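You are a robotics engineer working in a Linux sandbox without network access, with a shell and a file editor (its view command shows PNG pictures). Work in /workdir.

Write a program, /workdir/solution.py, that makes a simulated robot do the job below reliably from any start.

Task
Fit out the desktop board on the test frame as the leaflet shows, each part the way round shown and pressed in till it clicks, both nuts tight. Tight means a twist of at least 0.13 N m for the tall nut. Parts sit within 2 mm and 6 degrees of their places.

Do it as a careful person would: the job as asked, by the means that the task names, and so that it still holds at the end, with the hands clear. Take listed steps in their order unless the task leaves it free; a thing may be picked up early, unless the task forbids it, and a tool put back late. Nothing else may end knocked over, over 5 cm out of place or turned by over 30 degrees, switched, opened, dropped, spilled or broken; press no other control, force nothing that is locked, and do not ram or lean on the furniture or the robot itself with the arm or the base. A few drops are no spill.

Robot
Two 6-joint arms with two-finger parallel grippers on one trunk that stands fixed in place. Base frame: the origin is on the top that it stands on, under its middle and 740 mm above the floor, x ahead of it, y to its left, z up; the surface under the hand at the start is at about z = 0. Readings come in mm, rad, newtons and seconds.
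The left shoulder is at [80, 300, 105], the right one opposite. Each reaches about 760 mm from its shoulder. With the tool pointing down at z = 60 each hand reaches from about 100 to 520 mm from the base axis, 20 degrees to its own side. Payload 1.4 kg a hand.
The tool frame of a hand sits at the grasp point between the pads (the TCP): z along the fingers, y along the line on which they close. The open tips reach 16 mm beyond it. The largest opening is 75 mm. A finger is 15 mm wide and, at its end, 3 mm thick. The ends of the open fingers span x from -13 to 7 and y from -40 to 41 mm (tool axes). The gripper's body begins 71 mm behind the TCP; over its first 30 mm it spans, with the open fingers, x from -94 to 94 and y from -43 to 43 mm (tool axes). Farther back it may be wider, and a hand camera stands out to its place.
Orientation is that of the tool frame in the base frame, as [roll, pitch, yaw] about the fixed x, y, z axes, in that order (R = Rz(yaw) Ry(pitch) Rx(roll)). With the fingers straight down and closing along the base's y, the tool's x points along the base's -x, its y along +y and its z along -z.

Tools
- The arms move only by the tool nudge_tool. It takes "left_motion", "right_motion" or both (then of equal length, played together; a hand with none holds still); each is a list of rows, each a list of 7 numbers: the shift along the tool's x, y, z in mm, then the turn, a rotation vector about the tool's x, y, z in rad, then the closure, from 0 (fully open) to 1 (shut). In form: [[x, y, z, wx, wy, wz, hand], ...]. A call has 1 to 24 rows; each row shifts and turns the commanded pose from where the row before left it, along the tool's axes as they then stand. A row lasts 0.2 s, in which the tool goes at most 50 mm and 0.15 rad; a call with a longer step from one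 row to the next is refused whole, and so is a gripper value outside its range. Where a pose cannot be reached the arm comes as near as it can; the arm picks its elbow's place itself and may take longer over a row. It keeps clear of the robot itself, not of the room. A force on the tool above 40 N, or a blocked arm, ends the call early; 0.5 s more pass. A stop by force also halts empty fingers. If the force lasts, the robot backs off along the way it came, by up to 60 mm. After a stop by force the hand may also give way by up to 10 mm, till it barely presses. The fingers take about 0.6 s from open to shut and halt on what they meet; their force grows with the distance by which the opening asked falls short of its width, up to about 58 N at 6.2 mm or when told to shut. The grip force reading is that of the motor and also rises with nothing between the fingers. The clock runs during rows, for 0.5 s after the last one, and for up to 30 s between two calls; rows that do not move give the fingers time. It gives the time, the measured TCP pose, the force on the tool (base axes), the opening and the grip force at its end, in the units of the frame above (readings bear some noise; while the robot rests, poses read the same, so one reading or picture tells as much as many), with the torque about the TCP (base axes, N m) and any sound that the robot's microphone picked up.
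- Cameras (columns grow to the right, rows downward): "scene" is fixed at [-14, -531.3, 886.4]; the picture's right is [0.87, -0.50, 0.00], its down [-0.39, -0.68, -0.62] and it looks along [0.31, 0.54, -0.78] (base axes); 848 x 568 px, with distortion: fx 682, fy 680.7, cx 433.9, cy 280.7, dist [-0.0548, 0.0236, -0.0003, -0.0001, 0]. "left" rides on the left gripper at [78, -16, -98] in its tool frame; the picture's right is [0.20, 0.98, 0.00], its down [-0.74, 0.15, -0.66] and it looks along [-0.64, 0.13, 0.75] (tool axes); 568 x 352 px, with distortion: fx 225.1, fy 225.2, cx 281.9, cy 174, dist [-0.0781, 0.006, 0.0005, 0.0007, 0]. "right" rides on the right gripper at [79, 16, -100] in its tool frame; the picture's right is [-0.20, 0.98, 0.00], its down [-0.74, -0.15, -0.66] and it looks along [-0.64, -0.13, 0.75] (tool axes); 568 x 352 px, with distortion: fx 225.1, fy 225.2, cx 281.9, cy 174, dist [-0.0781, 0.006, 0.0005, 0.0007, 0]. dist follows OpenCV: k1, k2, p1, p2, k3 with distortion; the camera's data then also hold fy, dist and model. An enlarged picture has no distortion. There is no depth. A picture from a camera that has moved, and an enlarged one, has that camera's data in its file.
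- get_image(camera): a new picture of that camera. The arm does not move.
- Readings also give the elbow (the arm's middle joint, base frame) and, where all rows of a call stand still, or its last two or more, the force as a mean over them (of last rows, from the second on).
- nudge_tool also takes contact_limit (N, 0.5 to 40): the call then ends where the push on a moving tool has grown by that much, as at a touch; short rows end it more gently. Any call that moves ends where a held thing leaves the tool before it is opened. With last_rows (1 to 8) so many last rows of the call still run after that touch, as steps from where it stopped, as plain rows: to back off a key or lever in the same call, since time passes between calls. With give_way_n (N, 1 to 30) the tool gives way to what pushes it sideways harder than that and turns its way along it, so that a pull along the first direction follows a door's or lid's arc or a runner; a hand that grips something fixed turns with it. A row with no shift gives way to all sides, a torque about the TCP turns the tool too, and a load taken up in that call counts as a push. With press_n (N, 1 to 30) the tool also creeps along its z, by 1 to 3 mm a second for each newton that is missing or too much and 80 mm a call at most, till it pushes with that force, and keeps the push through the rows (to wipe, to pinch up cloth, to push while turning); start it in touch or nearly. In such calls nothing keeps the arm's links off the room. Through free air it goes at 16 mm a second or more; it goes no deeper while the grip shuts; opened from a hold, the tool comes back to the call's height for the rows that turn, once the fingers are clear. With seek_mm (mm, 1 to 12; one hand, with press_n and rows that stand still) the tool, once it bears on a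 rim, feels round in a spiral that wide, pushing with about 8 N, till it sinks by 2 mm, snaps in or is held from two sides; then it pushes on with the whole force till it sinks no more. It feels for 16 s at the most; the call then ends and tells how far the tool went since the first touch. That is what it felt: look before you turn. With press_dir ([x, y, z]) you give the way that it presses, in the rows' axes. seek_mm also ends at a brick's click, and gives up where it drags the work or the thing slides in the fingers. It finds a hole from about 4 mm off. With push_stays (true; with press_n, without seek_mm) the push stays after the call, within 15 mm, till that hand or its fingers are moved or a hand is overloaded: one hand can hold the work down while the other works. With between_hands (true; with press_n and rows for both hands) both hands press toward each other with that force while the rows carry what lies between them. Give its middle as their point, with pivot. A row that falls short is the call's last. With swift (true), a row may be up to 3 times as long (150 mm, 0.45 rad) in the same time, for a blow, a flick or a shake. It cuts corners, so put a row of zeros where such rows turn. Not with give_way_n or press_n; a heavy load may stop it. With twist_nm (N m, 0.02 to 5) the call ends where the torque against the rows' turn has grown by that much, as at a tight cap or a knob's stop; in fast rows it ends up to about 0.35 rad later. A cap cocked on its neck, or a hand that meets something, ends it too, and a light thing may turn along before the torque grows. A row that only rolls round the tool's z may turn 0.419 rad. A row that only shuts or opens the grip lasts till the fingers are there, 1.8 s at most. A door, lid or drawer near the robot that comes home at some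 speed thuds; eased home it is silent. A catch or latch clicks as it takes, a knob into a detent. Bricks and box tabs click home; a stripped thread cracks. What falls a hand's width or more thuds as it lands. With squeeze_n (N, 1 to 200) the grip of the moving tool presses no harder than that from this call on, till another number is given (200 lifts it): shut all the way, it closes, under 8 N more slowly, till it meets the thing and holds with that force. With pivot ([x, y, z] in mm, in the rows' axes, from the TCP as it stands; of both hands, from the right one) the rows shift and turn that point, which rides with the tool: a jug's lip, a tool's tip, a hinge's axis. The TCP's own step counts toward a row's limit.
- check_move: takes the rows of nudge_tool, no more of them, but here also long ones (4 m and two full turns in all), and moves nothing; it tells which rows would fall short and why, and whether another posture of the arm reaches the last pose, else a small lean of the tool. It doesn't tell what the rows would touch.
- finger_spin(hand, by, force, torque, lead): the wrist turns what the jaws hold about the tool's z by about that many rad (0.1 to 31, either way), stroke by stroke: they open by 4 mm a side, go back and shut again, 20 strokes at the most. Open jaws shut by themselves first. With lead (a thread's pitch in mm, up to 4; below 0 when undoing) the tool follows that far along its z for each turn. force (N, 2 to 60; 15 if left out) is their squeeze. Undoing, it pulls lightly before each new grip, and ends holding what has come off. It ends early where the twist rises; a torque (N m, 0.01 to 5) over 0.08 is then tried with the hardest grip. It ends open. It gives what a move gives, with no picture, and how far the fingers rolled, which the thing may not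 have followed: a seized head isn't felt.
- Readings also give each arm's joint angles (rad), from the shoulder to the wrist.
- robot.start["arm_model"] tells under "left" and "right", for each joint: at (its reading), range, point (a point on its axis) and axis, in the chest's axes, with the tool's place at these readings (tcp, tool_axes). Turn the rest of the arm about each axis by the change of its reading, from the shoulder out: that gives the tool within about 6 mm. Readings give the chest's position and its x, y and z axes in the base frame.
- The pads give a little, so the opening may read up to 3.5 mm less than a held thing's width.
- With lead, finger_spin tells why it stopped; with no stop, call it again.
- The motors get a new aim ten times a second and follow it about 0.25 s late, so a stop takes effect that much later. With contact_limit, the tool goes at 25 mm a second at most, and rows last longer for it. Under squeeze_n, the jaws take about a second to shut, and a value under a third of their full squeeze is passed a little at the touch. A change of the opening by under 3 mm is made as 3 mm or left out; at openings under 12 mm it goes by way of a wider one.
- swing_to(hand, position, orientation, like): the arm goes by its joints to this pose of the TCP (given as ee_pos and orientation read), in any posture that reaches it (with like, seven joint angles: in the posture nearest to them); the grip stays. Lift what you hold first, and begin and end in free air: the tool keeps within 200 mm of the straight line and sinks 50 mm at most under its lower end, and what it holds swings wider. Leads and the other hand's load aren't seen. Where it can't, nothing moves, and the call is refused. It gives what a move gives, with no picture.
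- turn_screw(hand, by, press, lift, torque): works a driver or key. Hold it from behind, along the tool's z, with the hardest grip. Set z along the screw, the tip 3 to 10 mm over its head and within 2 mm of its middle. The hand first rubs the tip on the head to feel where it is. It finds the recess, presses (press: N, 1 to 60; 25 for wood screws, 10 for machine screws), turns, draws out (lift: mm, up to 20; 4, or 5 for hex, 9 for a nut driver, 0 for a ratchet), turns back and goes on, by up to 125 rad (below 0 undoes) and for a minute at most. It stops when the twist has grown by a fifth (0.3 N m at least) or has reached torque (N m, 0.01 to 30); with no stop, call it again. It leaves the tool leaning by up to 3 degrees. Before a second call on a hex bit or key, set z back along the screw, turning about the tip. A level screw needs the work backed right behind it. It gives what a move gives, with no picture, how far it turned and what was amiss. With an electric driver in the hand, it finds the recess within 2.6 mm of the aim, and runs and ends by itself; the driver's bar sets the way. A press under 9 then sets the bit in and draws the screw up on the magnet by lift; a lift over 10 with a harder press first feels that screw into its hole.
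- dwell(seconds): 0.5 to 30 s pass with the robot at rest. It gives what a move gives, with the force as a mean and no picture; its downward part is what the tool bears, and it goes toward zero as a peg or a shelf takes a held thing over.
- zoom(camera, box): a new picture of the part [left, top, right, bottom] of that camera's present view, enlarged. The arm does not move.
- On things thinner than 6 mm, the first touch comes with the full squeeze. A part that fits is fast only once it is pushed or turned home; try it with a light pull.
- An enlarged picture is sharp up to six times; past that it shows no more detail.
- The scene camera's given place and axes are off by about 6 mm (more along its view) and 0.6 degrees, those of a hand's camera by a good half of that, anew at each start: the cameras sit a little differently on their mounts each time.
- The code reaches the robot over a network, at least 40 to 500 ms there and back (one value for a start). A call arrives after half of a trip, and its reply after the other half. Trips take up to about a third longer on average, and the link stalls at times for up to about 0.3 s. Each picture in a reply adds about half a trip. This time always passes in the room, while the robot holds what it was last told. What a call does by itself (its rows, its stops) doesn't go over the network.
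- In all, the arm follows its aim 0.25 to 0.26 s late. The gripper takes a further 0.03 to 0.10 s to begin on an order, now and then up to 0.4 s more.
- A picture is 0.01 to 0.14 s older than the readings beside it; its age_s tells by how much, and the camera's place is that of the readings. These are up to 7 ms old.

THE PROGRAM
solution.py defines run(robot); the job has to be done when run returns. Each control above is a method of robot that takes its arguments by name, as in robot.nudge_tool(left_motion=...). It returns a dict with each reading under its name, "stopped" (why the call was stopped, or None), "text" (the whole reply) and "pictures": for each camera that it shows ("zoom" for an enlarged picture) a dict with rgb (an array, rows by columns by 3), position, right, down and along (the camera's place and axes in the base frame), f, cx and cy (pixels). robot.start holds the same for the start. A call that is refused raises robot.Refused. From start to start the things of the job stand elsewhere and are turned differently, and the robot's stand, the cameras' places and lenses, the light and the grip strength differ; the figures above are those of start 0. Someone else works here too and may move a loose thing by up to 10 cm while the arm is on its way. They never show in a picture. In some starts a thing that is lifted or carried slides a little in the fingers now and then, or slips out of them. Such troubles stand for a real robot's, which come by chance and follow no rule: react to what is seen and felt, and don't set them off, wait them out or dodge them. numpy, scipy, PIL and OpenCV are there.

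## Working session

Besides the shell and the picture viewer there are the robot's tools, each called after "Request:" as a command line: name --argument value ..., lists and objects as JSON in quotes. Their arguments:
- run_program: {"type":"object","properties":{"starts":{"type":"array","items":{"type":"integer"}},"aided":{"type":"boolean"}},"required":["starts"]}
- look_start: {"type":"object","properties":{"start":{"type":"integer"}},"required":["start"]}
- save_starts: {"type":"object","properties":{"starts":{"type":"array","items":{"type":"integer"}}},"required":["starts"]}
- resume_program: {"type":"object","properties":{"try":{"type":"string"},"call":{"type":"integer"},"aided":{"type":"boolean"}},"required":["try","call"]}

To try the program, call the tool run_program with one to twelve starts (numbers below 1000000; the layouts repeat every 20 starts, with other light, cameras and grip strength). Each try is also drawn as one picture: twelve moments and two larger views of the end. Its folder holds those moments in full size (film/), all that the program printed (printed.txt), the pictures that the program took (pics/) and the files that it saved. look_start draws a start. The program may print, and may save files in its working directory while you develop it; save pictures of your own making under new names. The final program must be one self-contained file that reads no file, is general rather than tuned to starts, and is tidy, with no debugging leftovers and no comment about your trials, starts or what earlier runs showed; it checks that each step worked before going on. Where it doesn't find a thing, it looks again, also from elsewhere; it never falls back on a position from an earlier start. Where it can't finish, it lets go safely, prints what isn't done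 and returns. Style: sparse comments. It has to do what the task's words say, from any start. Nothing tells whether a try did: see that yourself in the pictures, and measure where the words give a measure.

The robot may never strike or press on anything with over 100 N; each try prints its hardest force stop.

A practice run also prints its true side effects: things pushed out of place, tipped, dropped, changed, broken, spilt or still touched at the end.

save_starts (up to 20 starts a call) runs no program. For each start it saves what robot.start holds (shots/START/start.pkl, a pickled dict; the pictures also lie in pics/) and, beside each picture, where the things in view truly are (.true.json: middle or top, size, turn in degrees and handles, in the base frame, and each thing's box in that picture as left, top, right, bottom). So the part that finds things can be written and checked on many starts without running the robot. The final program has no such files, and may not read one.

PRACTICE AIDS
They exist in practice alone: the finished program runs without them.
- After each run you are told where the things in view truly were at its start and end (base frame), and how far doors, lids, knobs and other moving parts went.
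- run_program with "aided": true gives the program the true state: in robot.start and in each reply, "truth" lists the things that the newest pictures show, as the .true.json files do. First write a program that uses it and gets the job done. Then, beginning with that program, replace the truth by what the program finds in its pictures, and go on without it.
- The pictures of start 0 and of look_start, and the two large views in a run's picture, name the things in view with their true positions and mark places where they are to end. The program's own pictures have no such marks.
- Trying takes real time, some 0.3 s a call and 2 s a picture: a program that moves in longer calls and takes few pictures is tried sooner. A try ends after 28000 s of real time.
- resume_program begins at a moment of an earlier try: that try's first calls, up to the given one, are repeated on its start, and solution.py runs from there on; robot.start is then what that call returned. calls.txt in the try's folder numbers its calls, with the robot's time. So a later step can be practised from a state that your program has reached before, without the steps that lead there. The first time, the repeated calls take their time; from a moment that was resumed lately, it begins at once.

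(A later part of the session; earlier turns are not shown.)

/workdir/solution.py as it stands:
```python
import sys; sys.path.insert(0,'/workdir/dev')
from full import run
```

```bash
cd /workdir; cat src/g_rig.py; cat src/h_survey.py
```

```text
# ---------------------------------------------------------------- moving and looking

SAFE_Z, MARGIN = 50.0, 10.0
PARKED = np.array([-0.45, 0.05, 1.25, 1.45, PI / 2, 0])


class Trouble(Exception):
    """A step did not work."""


def straight(A, B, stride, turn=0.12):
    n = int(np.max(gap(A, B) / np.array([stride, turn]))) + 1
    return [blend(A, B, (k + 1) / n) for k in range(n)]


def outlooks():
    """Ways from a target to the camera, and camera turns that show it clear of the fingers, ahead or to a side."""
    k = np.arange(150)
    height, around = 1 - 0.85 * k / len(k), 2.4 * k
    ways = np.c_[np.sqrt(1 - height ** 2) * np.cos(around), np.sqrt(1 - height ** 2) * np.sin(around), height]
    local = np.array([rz(roll) @ swing((aside, -0.42, 1), EZ) for aside in (0, -0.6, 0.6)
                      for roll in np.arange(14) * PI / 7])
    return np.repeat(ways, len(local), 0), np.concatenate([swing(EZ, -way) @ local for way in ways])


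WAYS, OUTLOOKS = outlooks()


class Rig:
    """The robot's controls, with collision-checked moves."""

    def __init__(self, robot):
        self.robot, self.things, self.chance = robot, [], np.random.default_rng(0)
        self.left, self.right = self.arms = Arm("left", robot.start), Arm("right", robot.start)
        self.left.other, self.right.other = self.right, self.left
        self.current = None

    def call(self, control, **arguments):
        try:
            reply = getattr(self.robot, control)(**arguments)
        except self.robot.Refused as refusal:
            raise Trouble(f"{control} was refused: {refusal}") from refusal
        if "left_ee_pos" in reply:
            for arm in self.arms:
                arm.take(reply)
        for sound in re.findall("snap|click|pop", str(reply.get("heard"))):
            if self.current:
                self.current.clicks = 0 if sound == "pop" else self.current.clicks + 1
        for arm in self.arms:
            gone = arm.name + "_motion" in arguments and "left the tool" in str(reply.get("stopped"))
            if arm.load and arm.closure == 1 and (gone or arm.opening < arm.load.grip.empty):
                part = self.release(arm)
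                part.lost = not part.planted
                raise Trouble(f"the {part.name} has slipped out of the fingers")
        for distance, turn in re.findall(r"short by ([\d.]+) mm and ([\d.]+) rad", reply.get("text", "")):
            if float(distance) > 1.5 or float(turn) > 0.015:
                raise Trouble("an arm cannot go on")
        return reply

    @staticmethod
    def release(arm):
        part = arm.load
        part.T, part.holder, arm.load = part.T if part.planted else part.now, None, None
        return part

    def loose(self, *but):
        return [(t.shape, t.T) for t in self.things if t.T is not None and not (t.holder or t.lost or t in but)]

    def scene(self, *but):
        """What the arms keep clear of; the backdrop gives way a little to a part that lies at its foot."""
        part = self.current
        give = np.clip(part.outline(part.T)[:, 0].max() + 12 - BACKDROP.low[0], 0, 25) if part and part.T is not None else 0
        return [(FIXTURES, HERE), (TABLE, HERE), (BACKDROP, shift(give * EX)), (STAND, self.left.base)] + self.loose(*but)

    @staticmethod
    def posture(arm, q=None):
        return Posture(arm, arm.q if q is None else q, arm.opening, arm.load and (arm.load.shape, inv(arm.load.grip.G)))

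    def play(self, arm, path, **options):
        """Moves through joint readings, one row each."""
        poses = [arm.reading]
        for T in chain(arm.side, np.array(path))[-1]:
            poses += straight(poses[-1], T, 49, 0.148)
        rows = [[*map(float, twist(inv(A) @ B)), arm.closure] for A, B in zip(poses, poses[1:])]
        for i in range(0, len(rows), 24):
            reply = self.call("nudge_tool", **{arm.name + "_motion": rows[i:i + 24]}, **options)
            if reply["stopped"]:
                if options:
                    break
                raise Trouble(f"the {arm.name} arm was {reply['stopped']}")
        return reply

    def follow(self, arm, poses, **options):
        path = arm.joints(np.array(poses))
        if not np.all((path > JOINT_LOW) & (path < JOINT_HIGH)):
            raise Trouble(f"the {arm.name} arm cannot go straight there")
        return self.play(arm, path, **options)

    def line(self, arm, T, stride=25.0, **options):
        return self.follow(arm, straight(arm.tool, T, stride), **options)

    def descend(self, arm, T):
        """Comes down on T from above, so that the joints' friction leaves the same lag each time."""
        top = shift(0, 0, 8) @ T
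        return self.follow(arm, [*straight(arm.tool, top, 6), top, *straight(top, T, 1.5)])

    def press(self, arm, force, rows, sway=0 * EX, **options):
        """Creeps straight down till the hand pushes with a force, and sways by up to two steps; the push stays."""
        lower = chain(arm.side, arm.joints(shift(0, 0, -5) @ arm.tool))[-1]
        steps = np.outer(np.resize([1, 1, -1, -1, -1, -1, 1, 1], rows), sway @ arm.tool[:3, :3]).tolist()
        return self.call("nudge_tool", **{arm.name + "_motion": [[*s, 0, 0, 0, arm.closure] for s in steps]}, press_n=force,
                         press_dir=unit(app(inv(arm.reading), lower[:3, 3])).tolist(), **options)

    def jaws(self, arm, opening, **options):
        arm.closure = float(np.clip(1 - opening / OPEN, 0, 1))
        return self.call("nudge_tool", **{arm.name + "_motion": [[0, 0, 0, 0, 0, 0, arm.closure]]}, **options)

    @staticmethod
    def divide(arm, corners, stride, turn):
        """Joint readings along a way through corners, in steps of at most stride mm and turn rad."""
        fine = np.vstack([np.linspace(a, b, 40) for a, b in zip(corners, corners[1:])])
        T = chain(arm.side, fine)[-1]
        D = inv(T[:-1]) @ T[1:]
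        steps = np.maximum(np.linalg.norm(D[:, :3, 3], axis=1) / stride,
                           Rotation.from_matrix(D[:, :3, :3]).magnitude() / turn)
        along = np.r_[0, np.cumsum(steps)]
        marks = np.linspace(0, along[-1], int(along[-1]) + 2)
        return np.array([np.interp(marks, along, q) for q in fine.T]).T

    def passable(self, arm, goal):
        """A test of postures on a way to the readings goal: the farther from its ends, the more room they need."""
        scene, other, ends = self.scene(), self.posture(arm.other), np.array([arm.q, goal])
        shunned = np.reshape(arm.shunned, (-1, 6))
        berths = np.minimum(0.7 * cdist(ends, shunned).min(0), 0.25)

        def survey(q):
            posture = self.posture(arm, q)
            return posture.tool, np.array([min(posture.room(scene, MARGIN), posture.apart(other, MARGIN)),
                                           posture.cloud[:, 2].min(), leeway(q).min()])

        def test(q):
            if leeway(q).min() < -0.1 or np.any(np.linalg.norm(shunned - q, axis=1) < berths):
                return False
            tool, rooms = survey(q)
            needs = [at_end - [2, 6, 0.02] + np.max(gap(tool, T) / np.array([10, 0.08])) * np.array([0.6, 3.5, 0.01])
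                     for T, at_end in surveys]
            return np.all(rooms >= np.min([*needs, [MARGIN, SAFE_Z, 0.04]], 0))

        surveys = [survey(q) for q in ends]
        return test

    @staticmethod
    def low_ways(arm, goal):
        """Simple ways to the readings goal, first those that carry a load lowest."""
        t = np.linspace(0, 1, 7)[:, None]
        T = arm.tool_at(arm.q + t * (goal - arm.q))
        ways, own = [(T[:, 2, 3].max() - 15, [arm.q, goal])], T[:, :3, 3]
        line = own[0] + t * (own[-1] - own[0])
        for arch, track in itertools.product((0, 20, 45, 75), (line, np.c_[own[:, :2], line[:, 2]])):
            P = track + arch * (4 * t * (1 - t)) ** 0.5 * EZ
            corners = arm.joints(pose(T[:, :3, :3], P)[1:-1])
            if np.all(np.isfinite(corners)):
                ways.append((P[:, 2].max() + 0.1 * arch, [arm.q, *corners, goal]))
        return [corners for _, corners in sorted(ways, key=lambda way: way[0])]

    def route(self, arm, goal):
        """Corners of a free way to the readings goal, or None. Two trees of ways grow from its ends till they meet."""
        test, trees, middle = self.passable(arm, goal), ([[arm.q]], [[goal]]), (arm.q + goal) / 2

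        def free(a, b):
            path = self.divide(arm, [a, b], 10, 0.08)
            return all(test(path[k]) for k in sorted(range(1, len(path) - 1), key=lambda k: -(k & -k)))

        def vias():
            for by in 40, 80, 140:
                yield from (arm.joints(shift(0, 0, by) @ arm.tool_at(q)) for q in (middle, goal, arm.q))
                yield from (arm.joints(arm.tool_at(q) @ shift(0, 0, -by)) for q in (goal, arm.q))
            for k in range(500):
                node = trees[k % 2][self.chance.integers(len(trees[k % 2]))][-1]
                centre = node + self.chance.uniform(0, 1) ** 2 * ((middle, PARKED, middle)[k % 3] - node)
                yield centre + self.chance.normal(0, self.chance.uniform(0.05, 0.45), 6)

        def link(tree, via):
            ways = sorted(tree[1:], key=lambda way: norm(way[-1] - via))[:2]
            way = next((way for way in [tree[0], *ways] if free(way[-1], via)), None)
            if way:
                tree.append(way + [via])
            return way

        for corners in self.low_ways(arm, goal) if arm.load else [[arm.q, goal]]:
            if all(map(test, corners[1:-1])) and all(map(free, corners, corners[1:])):
                return corners
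        ceiling = max(arm.tool_at(q)[2, 3] for q in (arm.q, goal)) + 45 if arm.load else np.inf
        for tried, via in enumerate(vias()):
            if np.all(np.isfinite(via)) and arm.tool_at(via)[2, 3] < ceiling + tried and test(via):
                there, back = (link(tree, via) for tree in trees)
                if there and back:
                    corners = there + [via] + back[::-1]
                    for k in range(len(corners) - 2, 0, -1):
                        if free(corners[k - 1], corners[k + 1]):
                            del corners[k]
                    return corners
        return None

    def travel(self, arm, goal, corners=None):
        """Takes an arm to the readings goal; if it is held up, it backs off and shuns that place."""
        if not np.all(np.isfinite(goal)):
            raise Trouble(f"the {arm.name} arm cannot reach there")
        corners = corners or self.route(arm, goal)
        if not corners:
            arm.shunned.append(goal)
            raise Trouble(f"no free way for the {arm.name} arm")
        path, arm.fix = self.divide(arm, corners, 45, 0.14), HERE
        try:
            self.play(arm, path[1:])
        except Trouble:
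            arm.shunned += [arm.q, goal]
            if reached := np.linalg.norm(path - arm.q, axis=1).argmin():
                self.play(arm, path[reached - 1::-1][:3])
            raise

    def park(self, arm):
        """Takes an arm out of the other one's way."""
        if np.max(abs(PARKED - arm.q)[:3]) > 0.15:
            self.travel(arm, PARKED)

    def visit(self, arm, points, distances, cost, but=(), later=None):
        """Takes the camera to the best viewpoint with a free way, also clear of the other arm's later readings."""
        others = [self.posture(arm.other, q) for q in (later, None)]
        for _ in range(4):
            goal = self.viewpoint(arm, points, distances, cost, but, others)
            if corners := self.route(arm, goal):
                return self.travel(arm, goal, corners)
            arm.shunned += [goal] * 2
        raise Trouble(f"the {arm.name} camera finds no way to look")

    def viewpoint(self, arm, points, distances, cost, but, others):
        """Readings from which the camera sees the points, by least cost(directions to the camera, readings)."""
        centre = (points.min(0) + points.max(0)) / 2
        C = np.concatenate([pose(OUTLOOKS, centre + d * WAYS) for d in distances])
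        q, ways = arm.joints(C @ inv(arm.eye)), np.tile(WAYS, (len(distances), 1))
        total = arm.strain(q) + cost(ways, q) + 0.15 * np.max(abs(q - arm.q), 1) + 2 * np.sum(ways * C[:, :3, 2], 1)
        total += np.repeat(0.25 * np.arange(len(distances)), len(OUTLOOKS))
        scene, other, best = self.scene(), others[0], (np.inf, None)
        cover, unseen = self.loose(*but) + [(FIXTURES, HERE)] + other.shapes[:1], {}
        order = np.argsort(np.nan_to_num(total, nan=np.inf, posinf=np.inf))[:min(np.isfinite(total).sum(), 4000)]
        for k in order[self.roughly_free(arm, q[order], other)][:700]:
            if total[k] >= best[0]:
                break
            place = tuple(C[k, :3, 3])
            if place not in unseen:
                unseen[place] = 3 * self.hidden(C[k], points, cover, other.balls)
            if total[k] + unseen[place] < best[0]:
                posture = self.posture(arm, q[k])
                if (posture.cloud[:, 2].min() > 25 and posture.room(scene, 18) >= 18
                        and all(posture.apart(other, 18) >= 18 for other in others)):
                    best = total[k] + unseen[place], k
        if best[1] is None:
            raise Trouble(f"the {arm.name} camera finds no place to look from")
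        return q[best[1]]

    @staticmethod
    def roughly_free(arm, q, other):
        """A quick test of many postures against the bench and the other arm."""
        tools, cloud = arm.tool_at(q), hand_cloud(arm.side, arm.opening)
        corners = cloud[np.unique(np.argmax(cloud @ Rotation.random(60, 0).apply(EZ).T, 0))]
        corners = corners @ np.swapaxes(tools[:, :3, :3], 1, 2) + tools[:, None, :3, 3]
        free, hand, links = corners[..., 2].min(1) > 25, cKDTree(other.cloud), cKDTree(other.balls)
        for P, size in (corners, 0), (arm.balls(q)[:, 6:], Posture.LINK + 5):
            for tree, least in (hand, size + 23), (links, size + Posture.LINK + 23):
                free &= tree.query(P, distance_upper_bound=least)[0].min(1) >= least
        return free

    @staticmethod
    def hidden(C, points, cover, balls=((0, 0, -1e4),)):
        """The share of the points that a camera at C cannot see."""
        camera, P = Camera(C, 225.0), app(inv(C), points)
        behind = camera.cast(camera.pixels(P), cover)[0] < P[:, 2] - 2
        B = app(inv(C), balls)
        t = np.clip(P @ B.T / np.sum(P * P, 1, keepdims=True), 0, 1)
        return np.mean(behind | (np.linalg.norm(t[..., None] * P[:, None] - B, axis=-1).min(1) < Posture.LINK))

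    def snap(self, arm, box=None, stand=None):
        """A picture from the arm's camera, of the box if given."""
        if box is None:
            picture = self.call("get_image", camera=arm.name)["pictures"][arm.name]
        else:
            picture = self.call("zoom", camera=arm.name, box=[int(round(b)) for b in box])["pictures"]["zoom"]
        view = View(picture, arm.tool @ arm.eye, arm.gain)
        view.arm, view.stand = arm, stand or view.stand
        view.own = [(hand_model(arm.side, round(2 * arm.opening) / 2, True), inv(arm.eye))]
        view.others = [(hand_model(arm.other.side, round(arm.other.opening)), arm.other.tool)]
        return view

    def shoot(self, arm, points, spare=8.0, stand=None):
        """A picture enlarged on the points, with spare mm around them."""
        lens, P = arm.lens, app(inv(arm.tool @ arm.eye), points)
        P[:, 2] = np.maximum(P[:, 2], 0.6 * np.hypot(P[:, 0], P[:, 1]))
        K = np.array([[lens["f"], 0, lens["cx"]], [0, lens["f"], lens["cy"]], [0, 0, 1]])
        size = np.array(lens["rgb"].shape[1::-1], float)
        uv = cv2.projectPoints(P, np.zeros(3), np.zeros(3), K, np.array(lens["dist"], float))[0][:, 0]
        pad = spare * lens["f"] / P[:, 2].mean()
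        low, high = np.clip(uv.min(0) - pad, 0, size), np.clip(uv.max(0) + pad, 0, size)
        half = size / 2 * np.clip(np.max((high - low) / size), 1 / 6, 0.95)
        centre = np.clip((low + high) / 2, half, size - half)
        return self.snap(arm, [*(centre - half), *(centre + half)], stand)


# ---------------------------------------------------------------- calibration and survey

# Targets on an arm's own side: x, y, distance, the way to the camera, and the wrist's roll.
BOARD_LOOKS = ((0, 10, 250, (-0.3, 0.3, 1), -1.3), (0, 0, 220, (-0.9, 0.2, 1), -0.2), (0, 10, 230, (0, 0.9, 1), 1.3))
AREA_LOOKS = ((-140, 80, 270, (0, 0, 1), 0.8), (30, 220, 260, (0, 0, 1), 0.8), (20, 390, 260, (0, 0, 1), 0.8),
              (-130, 410, 250, (0, 0.2, 1), 1.2), (-130, 240, 250, (0.1, 0, 1), -1.2), (-20, 300, 280, (0, 0, 1), -1.2))


class Surveyor(Rig):
    """Learns the arms' errors from pictures of the fingers and the board."""

    def look_down(self, arm, x, y, distance, way, roll):
        way, target = unit(np.array(way) * [1, -arm.side, 1]), np.array([[x, -arm.side * y, 10]])
        self.visit(arm, target, [distance, distance - 45],
                   lambda ways, q: 8 * (1 - ways @ way) + 0.5 * abs(q[:, 5] - roll))
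        return target

    def fit_mount(self, arm):
        """Finds the camera's true place on the hand from the fingers' outlines."""
        spread, views, found = np.array([4, 4, 7, 0.006, 0.006, 0.006]), [], []
        for opening in 30, OPEN:
            self.jaws(arm, opening)
            views.append(self.snap(arm, [154, 110, 414, 271]))
        behind = (TABLE, pose(rx(PI), (0, 0, 200)))
        for depth in -1.3, 0, 1.3:
            x = np.array([0, 0, depth, 0, 0, 0])
            for blur in stages(4, 0.2):
                for view in views:
                    view.C = arm.stated_mount @ step(spread * x)
                edges = [Edges(view, [(view.own[0][0], HERE), behind], 4) for view in views]
                edges = [e.search(2.5 * blur * e.scale) for e in edges]
                x = solve(edges, lambda x: [inv(arm.stated_mount @ step(spread * x))] * len(edges), x, [blur] * 4)[0]
            mount = arm.stated_mount @ step(spread * x)
            found.append((share([e.match(inv(mount)) for e in edges]), depth, mount))
        quality, _, mount = max(found)
        if quality > 0.6:
            arm.mount = mount
        return quality > 0.6

    def register(self, arm, view):
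        """Fits a view to the fixtures and lets the arm learn from it."""
        start, doubt, found = view.C, arm.doubt(), []
        edges = Edges(view, [(FIXTURES, HERE)] + self.loose() + view.hidden_by())
        slid = edges.slide(22 * edges.scale)[::-1] * [1, -1] / view.f
        for turn in (0, 0), slid, (0.04, 0), (-0.04, 0), (0, 0.04), (0, -0.04):
            blur = float(np.sqrt(np.trace(doubt[:3, :3]) + 250 ** 2 * np.trace(doubt[3:, 3:])))
            view.C = start @ pose(rmat([*turn, 0]))
            found.append((*fit_camera(view, 3 * np.linalg.cholesky(doubt), min(0.7 * blur, 8), self.loose()), view.C))
            if found[-1][0] > 0.66:
                break
            doubt = doubt + np.diag(np.repeat([3, 0.01], 3) ** 2)
        quality, covariance, C = max(found, key=lambda f: f[0])
        if quality > 0.56:
            arm.learn(C, covariance)
        view.C = view.rough = C if quality > 0.56 else start
        return quality > 0.56

    def meet_board(self, arm):
        """The first sight of the board, and of the arm's own fingers."""
        for way in (-0.25, 0.1, 1), (-0.2, 0.4, 1), (-0.6, 0.3, 1), (-0.3, -0.1, 1), (0, 0.7, 1):
            self.look_down(arm, 0, 0, 380, way, 0)
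            view = self.snap(arm)
            green = view.rgb[greenness(view.rgb) > 0.1]
            if len(green) > 2000:
                arm.gain *= np.float32(np.array(MAT) / np.median(green, 0))
            if arm.mount is arm.stated_mount and not self.fit_mount(arm):
                continue
            view = self.snap(arm)
            mat = find_mat(view)
            arm.rough_base = inv(mat) @ arm.rough_base
            view.C = arm.tool @ arm.eye
            if norm(mat[:3, 3]) < 45 and self.register(arm, view):
                return
        raise Trouble("the board is not to be seen")

    def follow_board(self):
        """Moves the world frame along with the board, if that has been pushed from its place."""
        arm = min(self.arms, key=lambda arm: bool(arm.load))
        self.park(arm.other)
        self.look_down(arm, 0, 0, 380, (-0.25, 0.1, 1), 0)
        view = self.snap(arm)
        view.C = inv(find_mat(view)) @ view.C
        quality = fit_camera(view, np.diag(np.repeat([6, 0.02], 3)), 6, self.loose())[0]
        move = view.C @ inv(arm.tool @ arm.eye)
        move = pose(rz(rvec(move)[2]), move[:3, 3] * [1, 1, 0])
        if quality > 0.56 and np.any(gap(move, HERE) > np.array([4, 0.025])):
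            for arm in self.arms:
                arm.rough_base = move @ arm.rough_base
                arm.sightings = [(q, move @ C, white) for q, C, white in arm.sightings]

    def survey(self, arm, looks):
        views = []
        for look in looks:
            with suppress(Trouble):
                views.append(self.shoot(arm, self.look_down(arm, *look), 125))
                self.register(arm, views[-1])
        return views

    def calibrate(self):
        views = []
        self.park(self.right)
        for arm in self.arms:
            self.meet_board(arm)
            if not arm.other.sightings:
                arm.other.rough_base = arm.base
            views += self.survey(arm, BOARD_LOOKS + AREA_LOOKS)
            self.park(arm)
        return views
```

```bash
cd /workdir; ls start0 start0/pics; ls runs | head -80 | tr '\n' ' '; ls runs/002_start0/pics | head -30; ls runs/001_start0/pics | head; cat src/c_parts.py
```

```text
start0:
pics

start0/pics:
000_left.json
000_left.png
000_right.json
000_right.png
000_scene.json
000_scene.png
002_start0 003_start0 004_start0 005_start0 006_start0 007_start0 007_start1 007_start2 008_start11 008_start12 008_start16 008_start17 008_start19 008_start3 008_start5 008_start7 008_start8 008_start9 009_start10 009_start13 009_start14 009_start15 009_start18 009_start4 009_start6 009_start7 009_start9 010_start0 011_start0 011_start1 011_start2 012_start0 013_start0 013_start1 013_start2 014_start1 015_start1 016_start1 017_start0 017_start1 017_start10 017_start13 017_start17 017_start4 018_start0 019_start0 020_start0 021_start0 022_start0 022_start1 022_start10 022_start4 023_start0 024_start11 024_start16 024_start19 024_start2 024_start3 024_start5 024_start6 024_start7 024_start8 024_start9 025_start20 025_start21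 025_start24 025_start30 025_start32 025_start33 025_start34 025_start35 025_start37 025_start38 026_start41 026_start42 026_start43 026_start44 026_start45 026_start46 026_start52 001_zoom.png
015_zoom.png


# ---------------------------------------------------------------- parts
# A part's frame has the axes that it has when fitted, and sits at the middle of its foot.

UP, DOWN, FACES, ENDS = np.eye(3), rx(PI), [rx(PI / 2), rx(-PI / 2)], [ry(PI / 2), ry(-PI / 2)]
LEVEL = rz(np.arange(12) * PI / 12)[..., 0]


class Grip:
    """A way to hold a part: the tool's pose G in its frame, a point midway between the pads, and their distance.

    A grip that fits is good for setting the part in. At an opening under empty, the fingers hold nothing.
    """

    def __init__(self, G, point, width, cost, fits, empty, plain=None):
        self.G, self.point, self.width, self.cost, self.fits, self.empty = G, point, width, cost, fits, empty
        self.plain = plain or self

    def moved(self, G):
        return Grip(G, self.point, self.width, self.cost, self.fits, self.empty, self.plain)


def pinches(point, axes, width, reaches=(8, 4.5), cost=0.0, fits=False, least=None):
    """Grips from all round a closing axis, whose fingertips reach so far beyond the point."""
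    grips = []
    for y, k, reach, flip in itertools.product(np.reshape(axes, (-1, 3)), range(24), reaches, (1, -1)):
        z = rmat(y * k * PI / 12) @ (EY if y[2] else -EZ)
        G = pose(np.c_[np.cross(flip * y, z), flip * y, z], point) @ shift(1, 0, reach - TIP)
        grips.append(Grip(G, point, width, cost + 0.08 * (reaches[0] - reach), fits, 0.7 * (least or width) - 2))
    return grips


def sparing(solids, grips):
    """The grips in which the fingers can shut all the way without meeting the solids."""
    P, swept = Shape(solids).cloud(2), hand_model(1, 0, slack=12.0)
    return [grip for grip in grips if swept.distance(app(inv(grip.G), P), 2) > 1.2]


class Part:
    """A thing to fit, at one of its seats; its foot meets the socket entry mm above the seat.

    It looks alike when turned about z by one of its turns. Rests are the ways it may lie, tumbles further ways after
    a fall, and holders where it may stand.
    It is pushed in with up to first_push N as it is carried, and then in its holds or, without any, on its top.
    """
    name, solids, grips, seats, rests, tumbles, holders, holds = "", [], [], [], [UP], [], [], []
    turns, entry, lean, drop, rolls, first_push = 1, 0.0, 0.7, 0.0, [0], 36
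    shiny, snaps, barrel = False, True, False

    def __init__(self):
        self.shape, self.twins = Shape(self.solids, self.shiny), pose(rz(np.arange(self.turns) * 2 * PI / self.turns))
        self.T = self.spread = self.seat = self.holder = self.grip = None
        self.sole = self.shape.V[self.shape.V[:, 2] < 0.1] * (self.turns < 8)
        self.guesses, self.rejected, self.clicks, self.pushes, self.source = [], [], 0, 0, None
        self.lost = self.planted = self.done = False

    def above(self, height):
        return self.seat @ shift(0, 0, height)

    @property
    def now(self):
        return self.T if self.holder is None else self.holder.tool @ inv(self.grip.G)

    def offset(self):
        """How far the foot is beside its seat and above it, and how much the part leans."""
        T = max((inv(self.seat) @ self.T @ twin for twin in self.twins), key=lambda T: T[0, 0])
        miss = app(T, self.sole) - self.sole
        return np.hypot(miss[:, 0], miss[:, 1]).max(), miss[:, 2].max(), angle(T[:3, 2], EZ)

    def askew(self):
        """How far the part's middle is beside its place."""
        return norm((app(self.T, self.shape.centre) - app(self.seat, self.shape.centre))[:2])

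    def same(self, A, B):
        """Whether two poses of the part amount to one."""
        centre = shift(self.shape.centre)
        return any(np.all(gap(A @ centre, B @ twin @ centre) < np.array([8, 0.5])) for twin in self.twins)

    def pinched(self, T, spread):
        """The pose near T in which the pads lie flat on the held part, and its spread: it can only slide between them."""
        G = inv(T) @ self.holder.tool
        y = G[:3, 1]
        flat = unit(y * ([1, 1, 0] if self.barrel else abs(y) == abs(y).max()))
        G, across = turned(G, swing(y, flat), app(G, 8 * EZ)), np.outer(flat, flat)
        G = shift(across @ (self.grip.point - G[:3, 3])) @ G
        free = block_diag(UP - across, across + np.outer(EZ, EZ) * self.barrel)
        return self.holder.tool @ inv(G), widen(free @ spread, 0.06, 0.0012)

    def snug(self):
        """The pose that the part has at its height if it is in its socket, and its spread: its foot cannot move aside."""
        pivot = np.eye(6)
        pivot[:3, 3:] = np.cross(np.eye(3), -self.shape.centre)
        return self.above((self.T - self.seat)[2, 3]), pivot * [0.25, 0.25, 2.5, 0.015, 0.015, 0.004]

    def entered(self):
        aside, above, lean = self.offset()
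        depth = self.entry - above
        return aside < (3 if depth > 3 else 1.7) and depth > min(2, self.entry / 3) and lean < 0.14

    def outline(self, T=None):
        return app(self.now if T is None else T, self.shape.cloud(self.shape.radius / 2))


class Processor(Part):
    name, seats, holders, entry, tumbles = "processor", [(CPU_X, CPU_Y, 4)], [(-95, 175, -13.5)], 2.6, [DOWN]
    solids = (prism([(-18.75, -18.75), (18.75, -18.75), (18.75, 18.75), (-12.75, 18.75), (-18.75, 12.75)], 0, 1.4, GREEN)
              + prism([(-12.75, 18.75), (-18.75, 12.75), (-18.75, 7.75), (-7.75, 18.75)], 1.4, 1.45, ORANGE)
              + prism(rounded(1, -1, 28.1, 28.1, 3), 1.4, 3.95, STEEL, round_=True))
    grips, drop, snaps, first_push = [], 2.0, False, 0
    for reach, cost in (1.6, 0), (0.7, 0.6), (0.2, 1.6):
        grips += pinches((0, 0, 0.6), [EX, EY], 37.5, (reach,), cost, True, 28)


class Cooler(Part):
    name, seats, turns, entry, snaps, first_push = "cooler", [(CPU_X, CPU_Y, 8.2)], 2, 11, False, 14
    tumbles = [DOWN, ry(PI / 2), rx(1.0)]
    solids = box(0, 0, 54, 54, 0, 30, STEEL, top=GREY) + box(0, 0, 16, 94, 0.15, 3.05, STEEL)
    for y in -40, 40:
        solids += rod(0, y, 5.1, 3.05, 3.1, DARK, 12)
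    for u, v in CORNERS:
        solids += box(22.6 * u, 26.2 * v, 8.6, 1.5, 30, 34, DARK) + box(26.2 * u, 22.6 * v, 1.5, 8.6, 30, 34, DARK)
    grips = pinches((0, 0, 23), EX, 54, (7,), fits=True) + pinches((0, 0, 23), EY, 54, (7,), 0.3, True)


class Nut(Part):
    name, seats, turns, entry, lean = "nut", [(CPU_X, y, 11.2) for y in STUD_Y], 24, 8.7, 0.2
    shiny, snaps, barrel = True, False, True
    rests, holders, first_push = [ry(1.5), ry(1.25), ry(1.8), UP, DOWN], [(-95, y, MAT_Z) for y in (250, 305)], 0
    solids = rod(0, 0, 11, 0, 32, STEEL) + rod(0, 0, 17.8, 32, 43.9, STEEL) + rod(0, 0, 4.7, -0.05, 43.95, DARK, 12)
    grips = pinches((0, 0, 38), LEVEL, 17.8, (7, 4.5), fits=True)
    for z in 22, 13, 5:
        grips += pinches((0, 0, z), LEVEL, 11, (8, 4.5, 3), (22 - z) / 30)


class Fan(Part):
    name, seats, turns, entry, first_push, tumbles = "fan", [(CPU_X, CPU_Y, 38.2)], 4, 3.8, 22, [DOWN, rx(PI / 2)]
    solids = (prism(rounded(0, 0, 50, 50, 3), 0, 15, BLACK, top=(.2, .2, .2), round_=True)
              + rod(0, 0, 46.8, 15, 15.03, BLACK, 28) + rod(0, 0, 19.1, 15, 15.06, RED))
    grips = pinches((0, 0, 9.5), [EX, EY], 50, (5.5, 3), fits=True)


class Memory(Part):
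    name, seats, entry, first_push = "memory stick", [(-46, -24, 1.5), (-71, -24, 1.5)], 15.6, 14
    rests, tumbles, holders = ENDS, [DOWN], [(x, 250, MAT_Z) for x in (15, -35)]
    holds = [pinches((0, y, 24), EX, 6.6, (7,)) for y in (-53, 53)]
    solids = (box(0, 0, 1.3, 133, 0, 31, GREEN) + box(0, 0, 6.6, 126, 7.3, 32, RED)
              + box(0, 37, 5.5, 38.2, 32, 32.05, WHITE) + box(0, 37, 6.7, 38.2, 13.2, 27.1, WHITE))
    grips = pinches((0, 0, 24), EX, 6.6, (8, 5), fits=True) + pinches((0, 0, 16), EZ, 32, (4,), 1.0)
    for y in -35, 35:
        grips += pinches((0, y, 24), EX, 6.6, (8,), 0.4) + pinches((0, y, 16), EZ, 32, (4, 2.5), 1.2)


class Power(Part):
    name, seats, rests, holders, entry = "power module", [(30, -90, 2)], [UP] + FACES, [(60, -315, MAT_Z)], 9
    solids = (prism([(-25.5, -4.2), (25.5, -4.2), (25.5, 4.2), (-21.8, 4.2), (-25.5, 0.5)], 0, 9.25, WHITE)
              + box(0, 0, 52, 11.2, 9.25, 15, WHITE) + block(-23, 23, -5.35, -1.2, 15, 37.9, BLACK)
              + prism(rounded(0, 2.6, 40.4, 5.3, 2.2), 15, 35.9, ORANGE, round_=True))
    grips = (pinches((0, 0, 28), EY, 10.6, (8,), fits=True) + pinches((0, -3, 28), EX, 46, (6, 2.5), 0.5, True)
             + pinches((0, 0, 9), EX, 52, (7, 4, 2.5), 0.2))
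    for x in -15, 15:
        grips += pinches((x, 0, 9), EY, 11, (6,), 0.4) + pinches((x, -2.5, 19), EZ, 38, (6, 2.5), 0.8)
    holds = [[grip for grip in grips if grip.fits]]


class Boot(Part):
    name, seats, rests, holders, turns, entry = "boot stick", [(68, -38, 3)], ENDS[:1], [(-70, -315, MAT_Z)], 2, 9.5
    tumbles, waist, cap = FACES[:1], rounded(0, 0, 9, 18, 2.9), rounded(0, 0, 6.6, 15.6, 1.7)
    solids = (box(0, 0, 4.55, 12, 0, 9.9, STEEL) + taper(cap, waist, 9.9, 11.1, YELLOW)
              + taper(waist, waist, 11.1, 46.75, YELLOW) + taper(waist, cap, 46.75, 48, YELLOW))
    grips = (pinches((0, 0, 39), EX, 9, (8,), fits=True) + pinches((0, 0, 39), EY, 18, (8, 3.5), 0.3, True)
             + pinches((0, 0, 18), EX, 9, cost=0.3) + pinches((0, 0, 18), EY, 18, (8, 3.5), 0.3))
    holds = [[grip for grip in grips if grip.fits]]


class Beeper(Part):
    name, seats, holders, turns, entry = "beeper", [(68, 25, 2)], [(-70, -245, MAT_Z)], 2, 7
    rests = [ry(lean) @ rz(roll) for lean in (1.35, 1.57, 1.9) for roll in (0, 0.8, 1.6, 2.4)] + [UP, DOWN]
    rolls, barrel = np.arange(4) * PI / 4, True
    solids = box(0, 0, 4, 9.9, 0, 11.6, BLACK) + rod(0, 0, 12, 11.6, 22.5, BLACK) + rod(0, 0, 2.5, 22.5, 22.55, WHITE, 12)
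    grips = pinches((0, 0, 17.5), LEVEL, 12, (4.5,), fits=True) + pinches((0, 0, 17.5), LEVEL, 12, (3,), 0.2)
    for z, cost in (4.3, 0.2), (2.5, 0.3), (0.7, 0.6):
        grips += sparing(solids[1:], pinches((0, 0, z), LEVEL, 10.8, (4, 2.5), cost, least=4))


class Graphics(Part):
    name, seats, rests, holders, entry = "graphics card", [(8, 66, 2.5)], FACES, [(20, -180, MAT_Z)], 7.1
    solids = (block(-42, 28.6, -0.8, 0.8, 0, 5.4, GOLD) + block(31.4, 42, -0.8, 0.8, 0, 5.4, GOLD)
              + box(0, 0, 84, 1.6, 5.4, 7.8, GREEN) + block(-72.2, 68, -0.8, 0.8, 7.8, 60, GREEN)
              + block(-44.4, 27.7, -10.7, -0.8, 14, 56.7, BLACK) + block(56, 68, -9.2, -0.8, 19.7, 45.8, BLUE)
              + block(68, 69.3, -15.3, 1.2, 7.9, 67.7, STEEL))
    grips = pinches((0, -5.25, 49), EY, 12.1, (8,), fits=True) + pinches((-8, -5.25, 21), EY, 12.1, (8,), 0.3)
    for x in -28, -8, 15:
        grips += pinches((x, 0, 30), EZ, 60, (6, 3), 0.6) + pinches((x, -7, 35.3), EZ, 42.7, (4.5,), 0.3)
    for x in -58, 42:
        grips += pinches((x, 0, 50), EY, 1.6, (8,), 1.0)
    grips += pinches((-57, 0, 33.9), EZ, 52.2, (6, 3), 1.8)
    holds = [pinches((x, -5.25, 49), EY, 12.1, (8,)) for x in (-28, 20)]


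class Tester(Part):
    name, seats, rests, holders, entry = "test card", [(38, 92, 2.7)], FACES, [(60, -250, MAT_Z)], 7.2
    solids = (block(-12, 2.75, -0.8, 0.8, 0, 5.2, GOLD) + block(5.3, 12, -0.8, 0.8, 0, 5.2, GOLD)
              + box(0, 0, 24, 1.6, 5.2, 7.75, RED) + slab(rounded(-2, 31.6, 56, 47.7, 2), -0.8, 0.8, RED, round_=True)
              + block(-16, 12, -7.1, -0.8, 33.7, 52.5, BLACK) + block(-12, 8, -2, -0.8, 12.3, 28.2, BLACK))
    grips = (pinches((0, -3.25, 45), EY, 7.9, (8,), fits=True) + pinches((-2, -0.6, 20), EY, 2.8, (7,), 0.4)
             + pinches((-4, 0, 27.7), EZ, 55.5, (5, 2.5), 1.0))
    for z in 18, 32:
        grips += pinches((-2, 0, z), EX, 56, (5, 2.5), 0.6)
    holds = [[grip for grip in grips if grip.fits]]


KINDS = Processor, Cooler, Nut, Nut, Fan, Memory, Memory, Power, Boot, Beeper, Graphics, Testerls: cannot access 'runs/001_start0/pics': No such file or directory
```

View /workdir/start0/pics/000_scene.png

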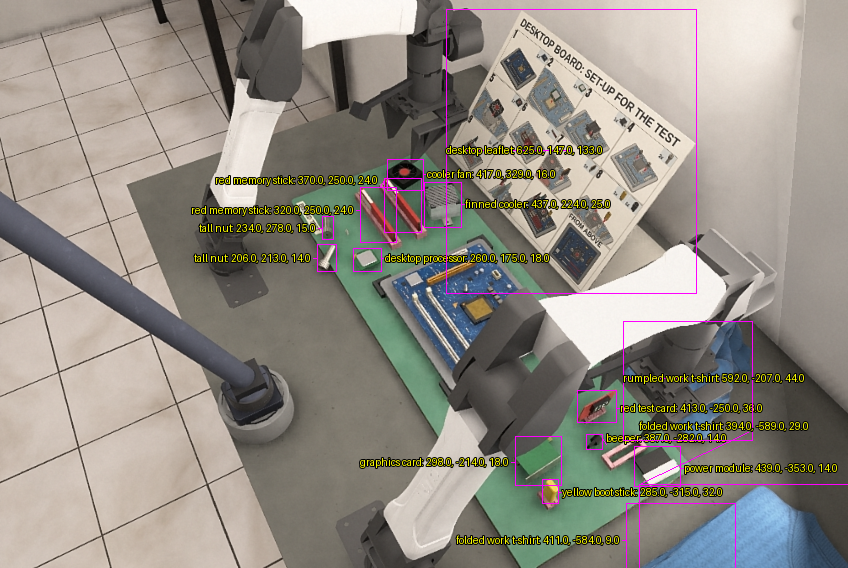

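```bash
cd /workdir; for r in 002 003 004 005 006; do echo $r; ls runs/${r}_start0 runs/${r}_start0/pics | tr '\n' ' '; echo; done; ls *.png 2>/dev/null
```

```text
002
runs/002_start0: calls.txt film.png pics printed.txt solution.py  runs/002_start0/pics: 001_zoom.png 015_zoom.png 
003
runs/003_start0: calls.txt film.png printed.txt solution.py 
004
runs/004_start0: calls.txt film.png log.pkl printed.txt solution.py 
005
runs/005_start0: calls.txt film.png printed.txt solution.py 
006
runs/006_start0: calls.txt film.png log.pkl printed.txt solution.py 
## ctx 4ls: cannot access 'runs/003_start0/pics': No such file or directory
ls: cannot access 'runs/004_start0/pics': No such file or directory
ls: cannot access 'runs/005_start0/pics': No such file or directory
ls: cannot access 'runs/006_start0/pics': No such file or directory
```

View /workdir/runs/002_start0/pics/001_zoom.png

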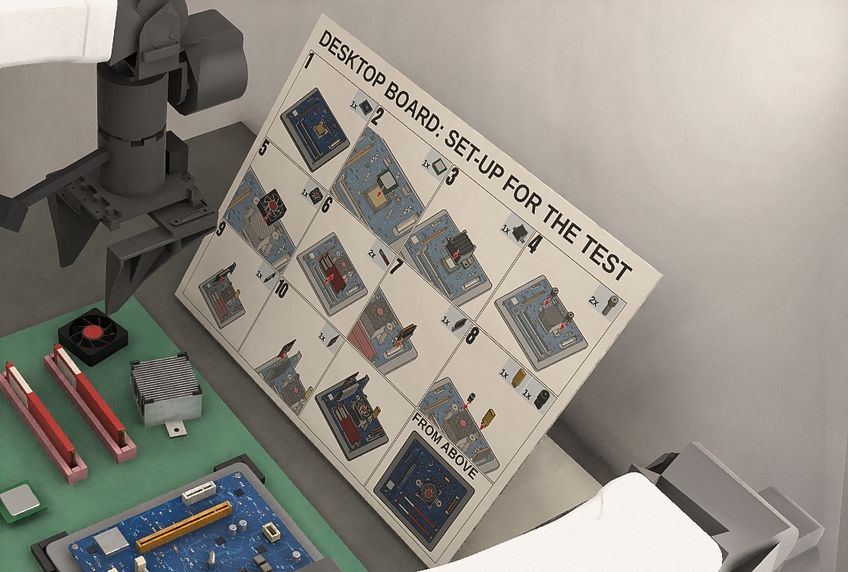

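```bash
cd /workdir; cat runs/002_start0/solution.py | head -40; cat start0/pics/000_scene.json | head -c 600; cat dev/full.py; cat dev/hooks.py | head -120
```

```text
import numpy as np
def run(robot):
    boxes=[[446,5,700,295],[470,30,560,110],[520,55,610,135],[555,90,645,170],[600,115,690,195],
           [460,75,550,155],[495,100,585,180],[530,135,620,215],[565,160,655,240],
           [445,110,535,190],[475,150,565,230],[510,175,600,255],[535,205,625,295],
           [370,230,520,350],[340,150,470,280],[280,190,390,290],[500,380,700,520]]
    for b in boxes:
        r=robot.zoom(camera="scene",box=b)
        p=r["pictures"]["zoom"]
        print(b,p["rgb"].shape,{k:v for k,v in p.items() if k!="rgb"})
    print(r["text"])
{"position": [-14.0, -531.3, 886.4], "right": [0.8687, -0.4953, 0.0], "down": [-0.3873, -0.6793, -0.6234], "along": [0.3088, 0.5416, -0.7819], "f": 682.0, "cx": 433.9, "cy": 280.7, "fy": 680.7, "dist": [-0.0548, 0.0236, -0.0003, -0.0001, 0], "model": "radial", "age_s": 0.097}import sys,os; sys.path.insert(0,'/workdir/dev')
from hooks import *
import hooks
class Cap(BaseException): pass
def note(*a):
    log('##',*a); print(f'[{hooks.ROBOT.n}]',*[str(x)[:400 if 'Traceback' not in str(x) else 4000] for x in a],file=open('brief.txt','a'))
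def patch(cap,attempts,go_on):
    sol.print=lambda *a:note(*a); sol.ATTEMPTS=attempts
    fit=Job.fit
    def fit2(self,part):
        checkpoint(self); t=hooks.ROBOT.t; note('>',part.name)
        try: fit(self,part)
        except Trouble as e:
            if not go_on: raise
            note('FAILED',e); self.clear_hands(); return
        o=part.offset(); note(f'ok {part.name} {o[0]:.1f} {o[1]:.1f} {np.degrees(o[2]):.1f} k{part.clicks} {hooks.ROBOT.t-t:.0f}s')
    Job.fit=fit2
    for owner,name in ((Job,'look_near'),(Job,'look_under'),(Job,'look_everywhere'),(Job,'move_aside'),(Handler,'hand_over'),(Handler,'lay_down'),(Fitter,'shove'),(Fitter,'stands'),(Fitter,'poke'),(Job,'withdraw'),(Handler,'grasp'),(Fitter,'hover'),(Handler,'let_go'),(Fitter,'tighten')):
        def mk(f,name):
            def g(self,*a,**k):
                if name=='withdraw' and isinstance(sys.exc_info()[1],ValueError): note(traceback.format_exc())
                if hooks.ROBOT.n>cap and name in('withdraw','grasp'): raise Cap()
                log('--',name,getattr(a[0],'name','') if a else ''); return f(self,*a,**k)
            return g
        setattr(owner,name,mk(getattr(owner,name),name))
    wrap(Job,'spot',lambda r,dt,self,parts,*a:log('spot',*[f'{p.name[:4]}{f1(p.T[:3,3],0) if p.T is not None else None}+{len(p.guesses)}' for p in parts],f'{dt:.0f}s'))
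def end(job):
    print(f'calls {hooks.ROBOT.n} t {hooks.ROBOT.t:.0f} cpu {time.process_time():.0f}', 'undone',[p.name[:4] for p in job.things if not p.done])
def runner(cap=1650,attempts=4,go_on=True):
    def run(robot):
        robot=Log(robot); install(robot); patch(cap,attempts,go_on); jobs=[]
        wrap(Job,'__init__',lambda r,dt,self,*a:jobs.append(self))
        try: sol.run(robot)
        except Cap: note('CAP')
        except Exception:
            note(traceback.format_exc()); print('CRASH')
        end(jobs[0])
    return run
run=runner()
def resume(path,only=None,cap=900,attempts=4,skip=0):
    def run(robot):
        job=restore(robot,path); patch(cap,attempts,True)
        try:
            for p in [p for p in job.things if not p.done][skip:][:only]: job.fit(p)
            job.clear_hands()
        except Cap: note('CAP')
        except Exception:
            note(traceback.format_exc()); print('CRASH')
        end(job)
    return run
from dbg import *
import os,traceback,builtins
LOG=None; ROBOT=None; NPIC=[0]
def log(*a):
    print(f'[{ROBOT.n} {ROBOT.t:.0f}s]',*a,file=LOG,flush=True)
def f1(v,n=1): return '('+' '.join(f'{x:.{n}f}' for x in v)+')'
def crop(v,shape,T,scene,text=None,size=(426,264),which=(0,1)):
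    w=copy.copy(v); s=size[0]/v.size[0]
    w.rgb=cv2.resize(v.rgb,size,interpolation=cv2.INTER_AREA); w.f=v.f*s; w.c=(v.c+.5)*s-.5; w.size=np.array(size,float)
    return draw(w,[(shape,T),(FIXTURES,HERE)]+scene+v.hidden_by(),1,which,text)
def keep(fit,part):
    V=[dict(n=v.n,C=v.C,rough=v.rough,gain=v.arm.gain,stand=v.arm.name if v.stand is v.arm else v.n,side=v.arm.side,own=(v.op,v.own[0][1]),other=(v.op2,v.others[0][1])) for v in fit.views]
    names={id(t.shape):type(t).__name__ for t in RIG.things}
    pickle.dump(dict(n=ROBOT.n,part=type(part).__name__,T=fit.T,views=V,scene=[(names[id(s)],T) for s,T in fit.scene if id(s) in names],held=part.holder and part.holder.name,e=fit.edges,a=fit.anchored),FITS); FITS.flush()
def save_fit(fit,tag):
    os.makedirs('fits',exist_ok=True)
    mont([crop(v,fit.shape,fit.T,fit.scene,f'{tag} e{fit.edges:.2f} a{fit.anchored:.2f}' if k==0 else None) for k,v in enumerate(fit.views)],f'fits/{ROBOT.n:04d}_{tag}.jpg',len(fit.views),1,['']*9)
def install(robot,pics=True):
    global LOG,ROBOT,FITS
    FITS=open('fits.pkl','wb')
    def snap(v,dt,self,arm,*a,**k):
        global RIG
        RIG=self; v.n=ROBOT.n; v.op=arm.opening; v.op2=arm.other.opening
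    wrap(Rig,'snap',snap)
    ROBOT=robot; LOG=open('log.txt','w')
    def sight(fit,dt,self,part,arms,*a,**k):
        s=f'  sight e{fit.edges:.2f} a{fit.anchored:.2f} c{fit.colours:.2f}'
        if part.seat is not None and gap(fit.T,part.seat)[0]<40: s+=' seat'+f1(tw(inv(part.seat)@fit.T))
        if part.holder: s+=' tip'+f1(app(part.grip.G,[-1,0,TIP]))+' z'+f1(part.grip.G[:3,2],2)
        for arm in arms: s+=f' {arm.name[0]}fix'+f1(arm.tool[:3,3]-(inv(arm.fix)@arm.tool)[:3,3])
        log(s,f'{dt:.1f}s')
        keep(fit,part)
        if pics: save_fit(fit,part.name[:4])
    wrap(Handler,'sight',sight)
    def insp(fit,dt,self,part):
        log(f'inspect {part.name} e{fit.edges:.2f} c{fit.colours:.2f} t{fit.trust:.2f} at',f1(fit.T[:3,3]),'z',f1(fit.T[:3,2],2),f'{dt:.1f}s')
        keep(fit,part)
        if pics: save_fit(fit,'i'+part.name[:4])
    wrap(Handler,'inspect',insp)
    def gs(g): return 'tip'+f1(app(g.G,[-1,0,TIP]),0)+' z'+f1(g.G[:3,2],1)+f' w{g.width}'
    wrap(Planner,'plan',lambda pl,dt,self,part,*a:log('plan',part.name,f'{self.cost:.1f}',pl and [a.name[0]+' '+gs(g) for a,g in pl],f'{dt:.1f}s'))
    def call(rep,dt,self,control,**k):
        if control in('zoom','get_image'): return
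        h='left' if 'left_motion' in k or k.get('hand')=='left' else 'right'; arm=getattr(self,h)
        opts={a:b for a,b in k.items() if 'motion' not in a and a not in('press_dir','pivot')}; rows=k.get(h+'_motion')
        extra={a:b for a,b in rep.items() if not a.startswith(('left','right','chest')) and a not in('t','text','pictures','stopped','truth') and not a.startswith('stop')}
        grip=rows and not np.any(np.array(rows)[:,:6])
        if opts or rep['stopped'] or extra or grip: log(f'  {h[0]} {control[:6]} {len(rows or [])} {opts} tip',f1(app(arm.tool,[0,0,TIP])),'F',f1(arm.force,0),f'open {arm.opening:.1f}'+(f' G{rep[h+"_gripper_force"]:.0f}' if arm.closure==1 else ''),(rep['stopped'] or '')[:75],extra or '')
    wrap(Rig,'call',call)
def checkpoint(r):
    os.makedirs('cp',exist_ok=True); robot=r.robot; r.robot=None
    V=r.first_views; r.first_views=None
    if not os.path.exists('first.pkl'): pickle.dump(V,open('first.pkl','wb'))
    pickle.dump(r,open(f'cp/{ROBOT.n:04d}.pkl','wb')); r.robot=robot; r.first_views=V; log('CP')
def restore(robot,path):
    r=pickle.load(open(path,'rb')); r.robot=Log(robot); install(r.robot)
    r.first_views=pickle.load(open(os.path.dirname(path)+'/../first.pkl','rb'))
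    for a in r.arms: a.take(robot.start)
    for p in r.things: p.shape=Shape(type(p).solids,p.shiny)
    return r
```

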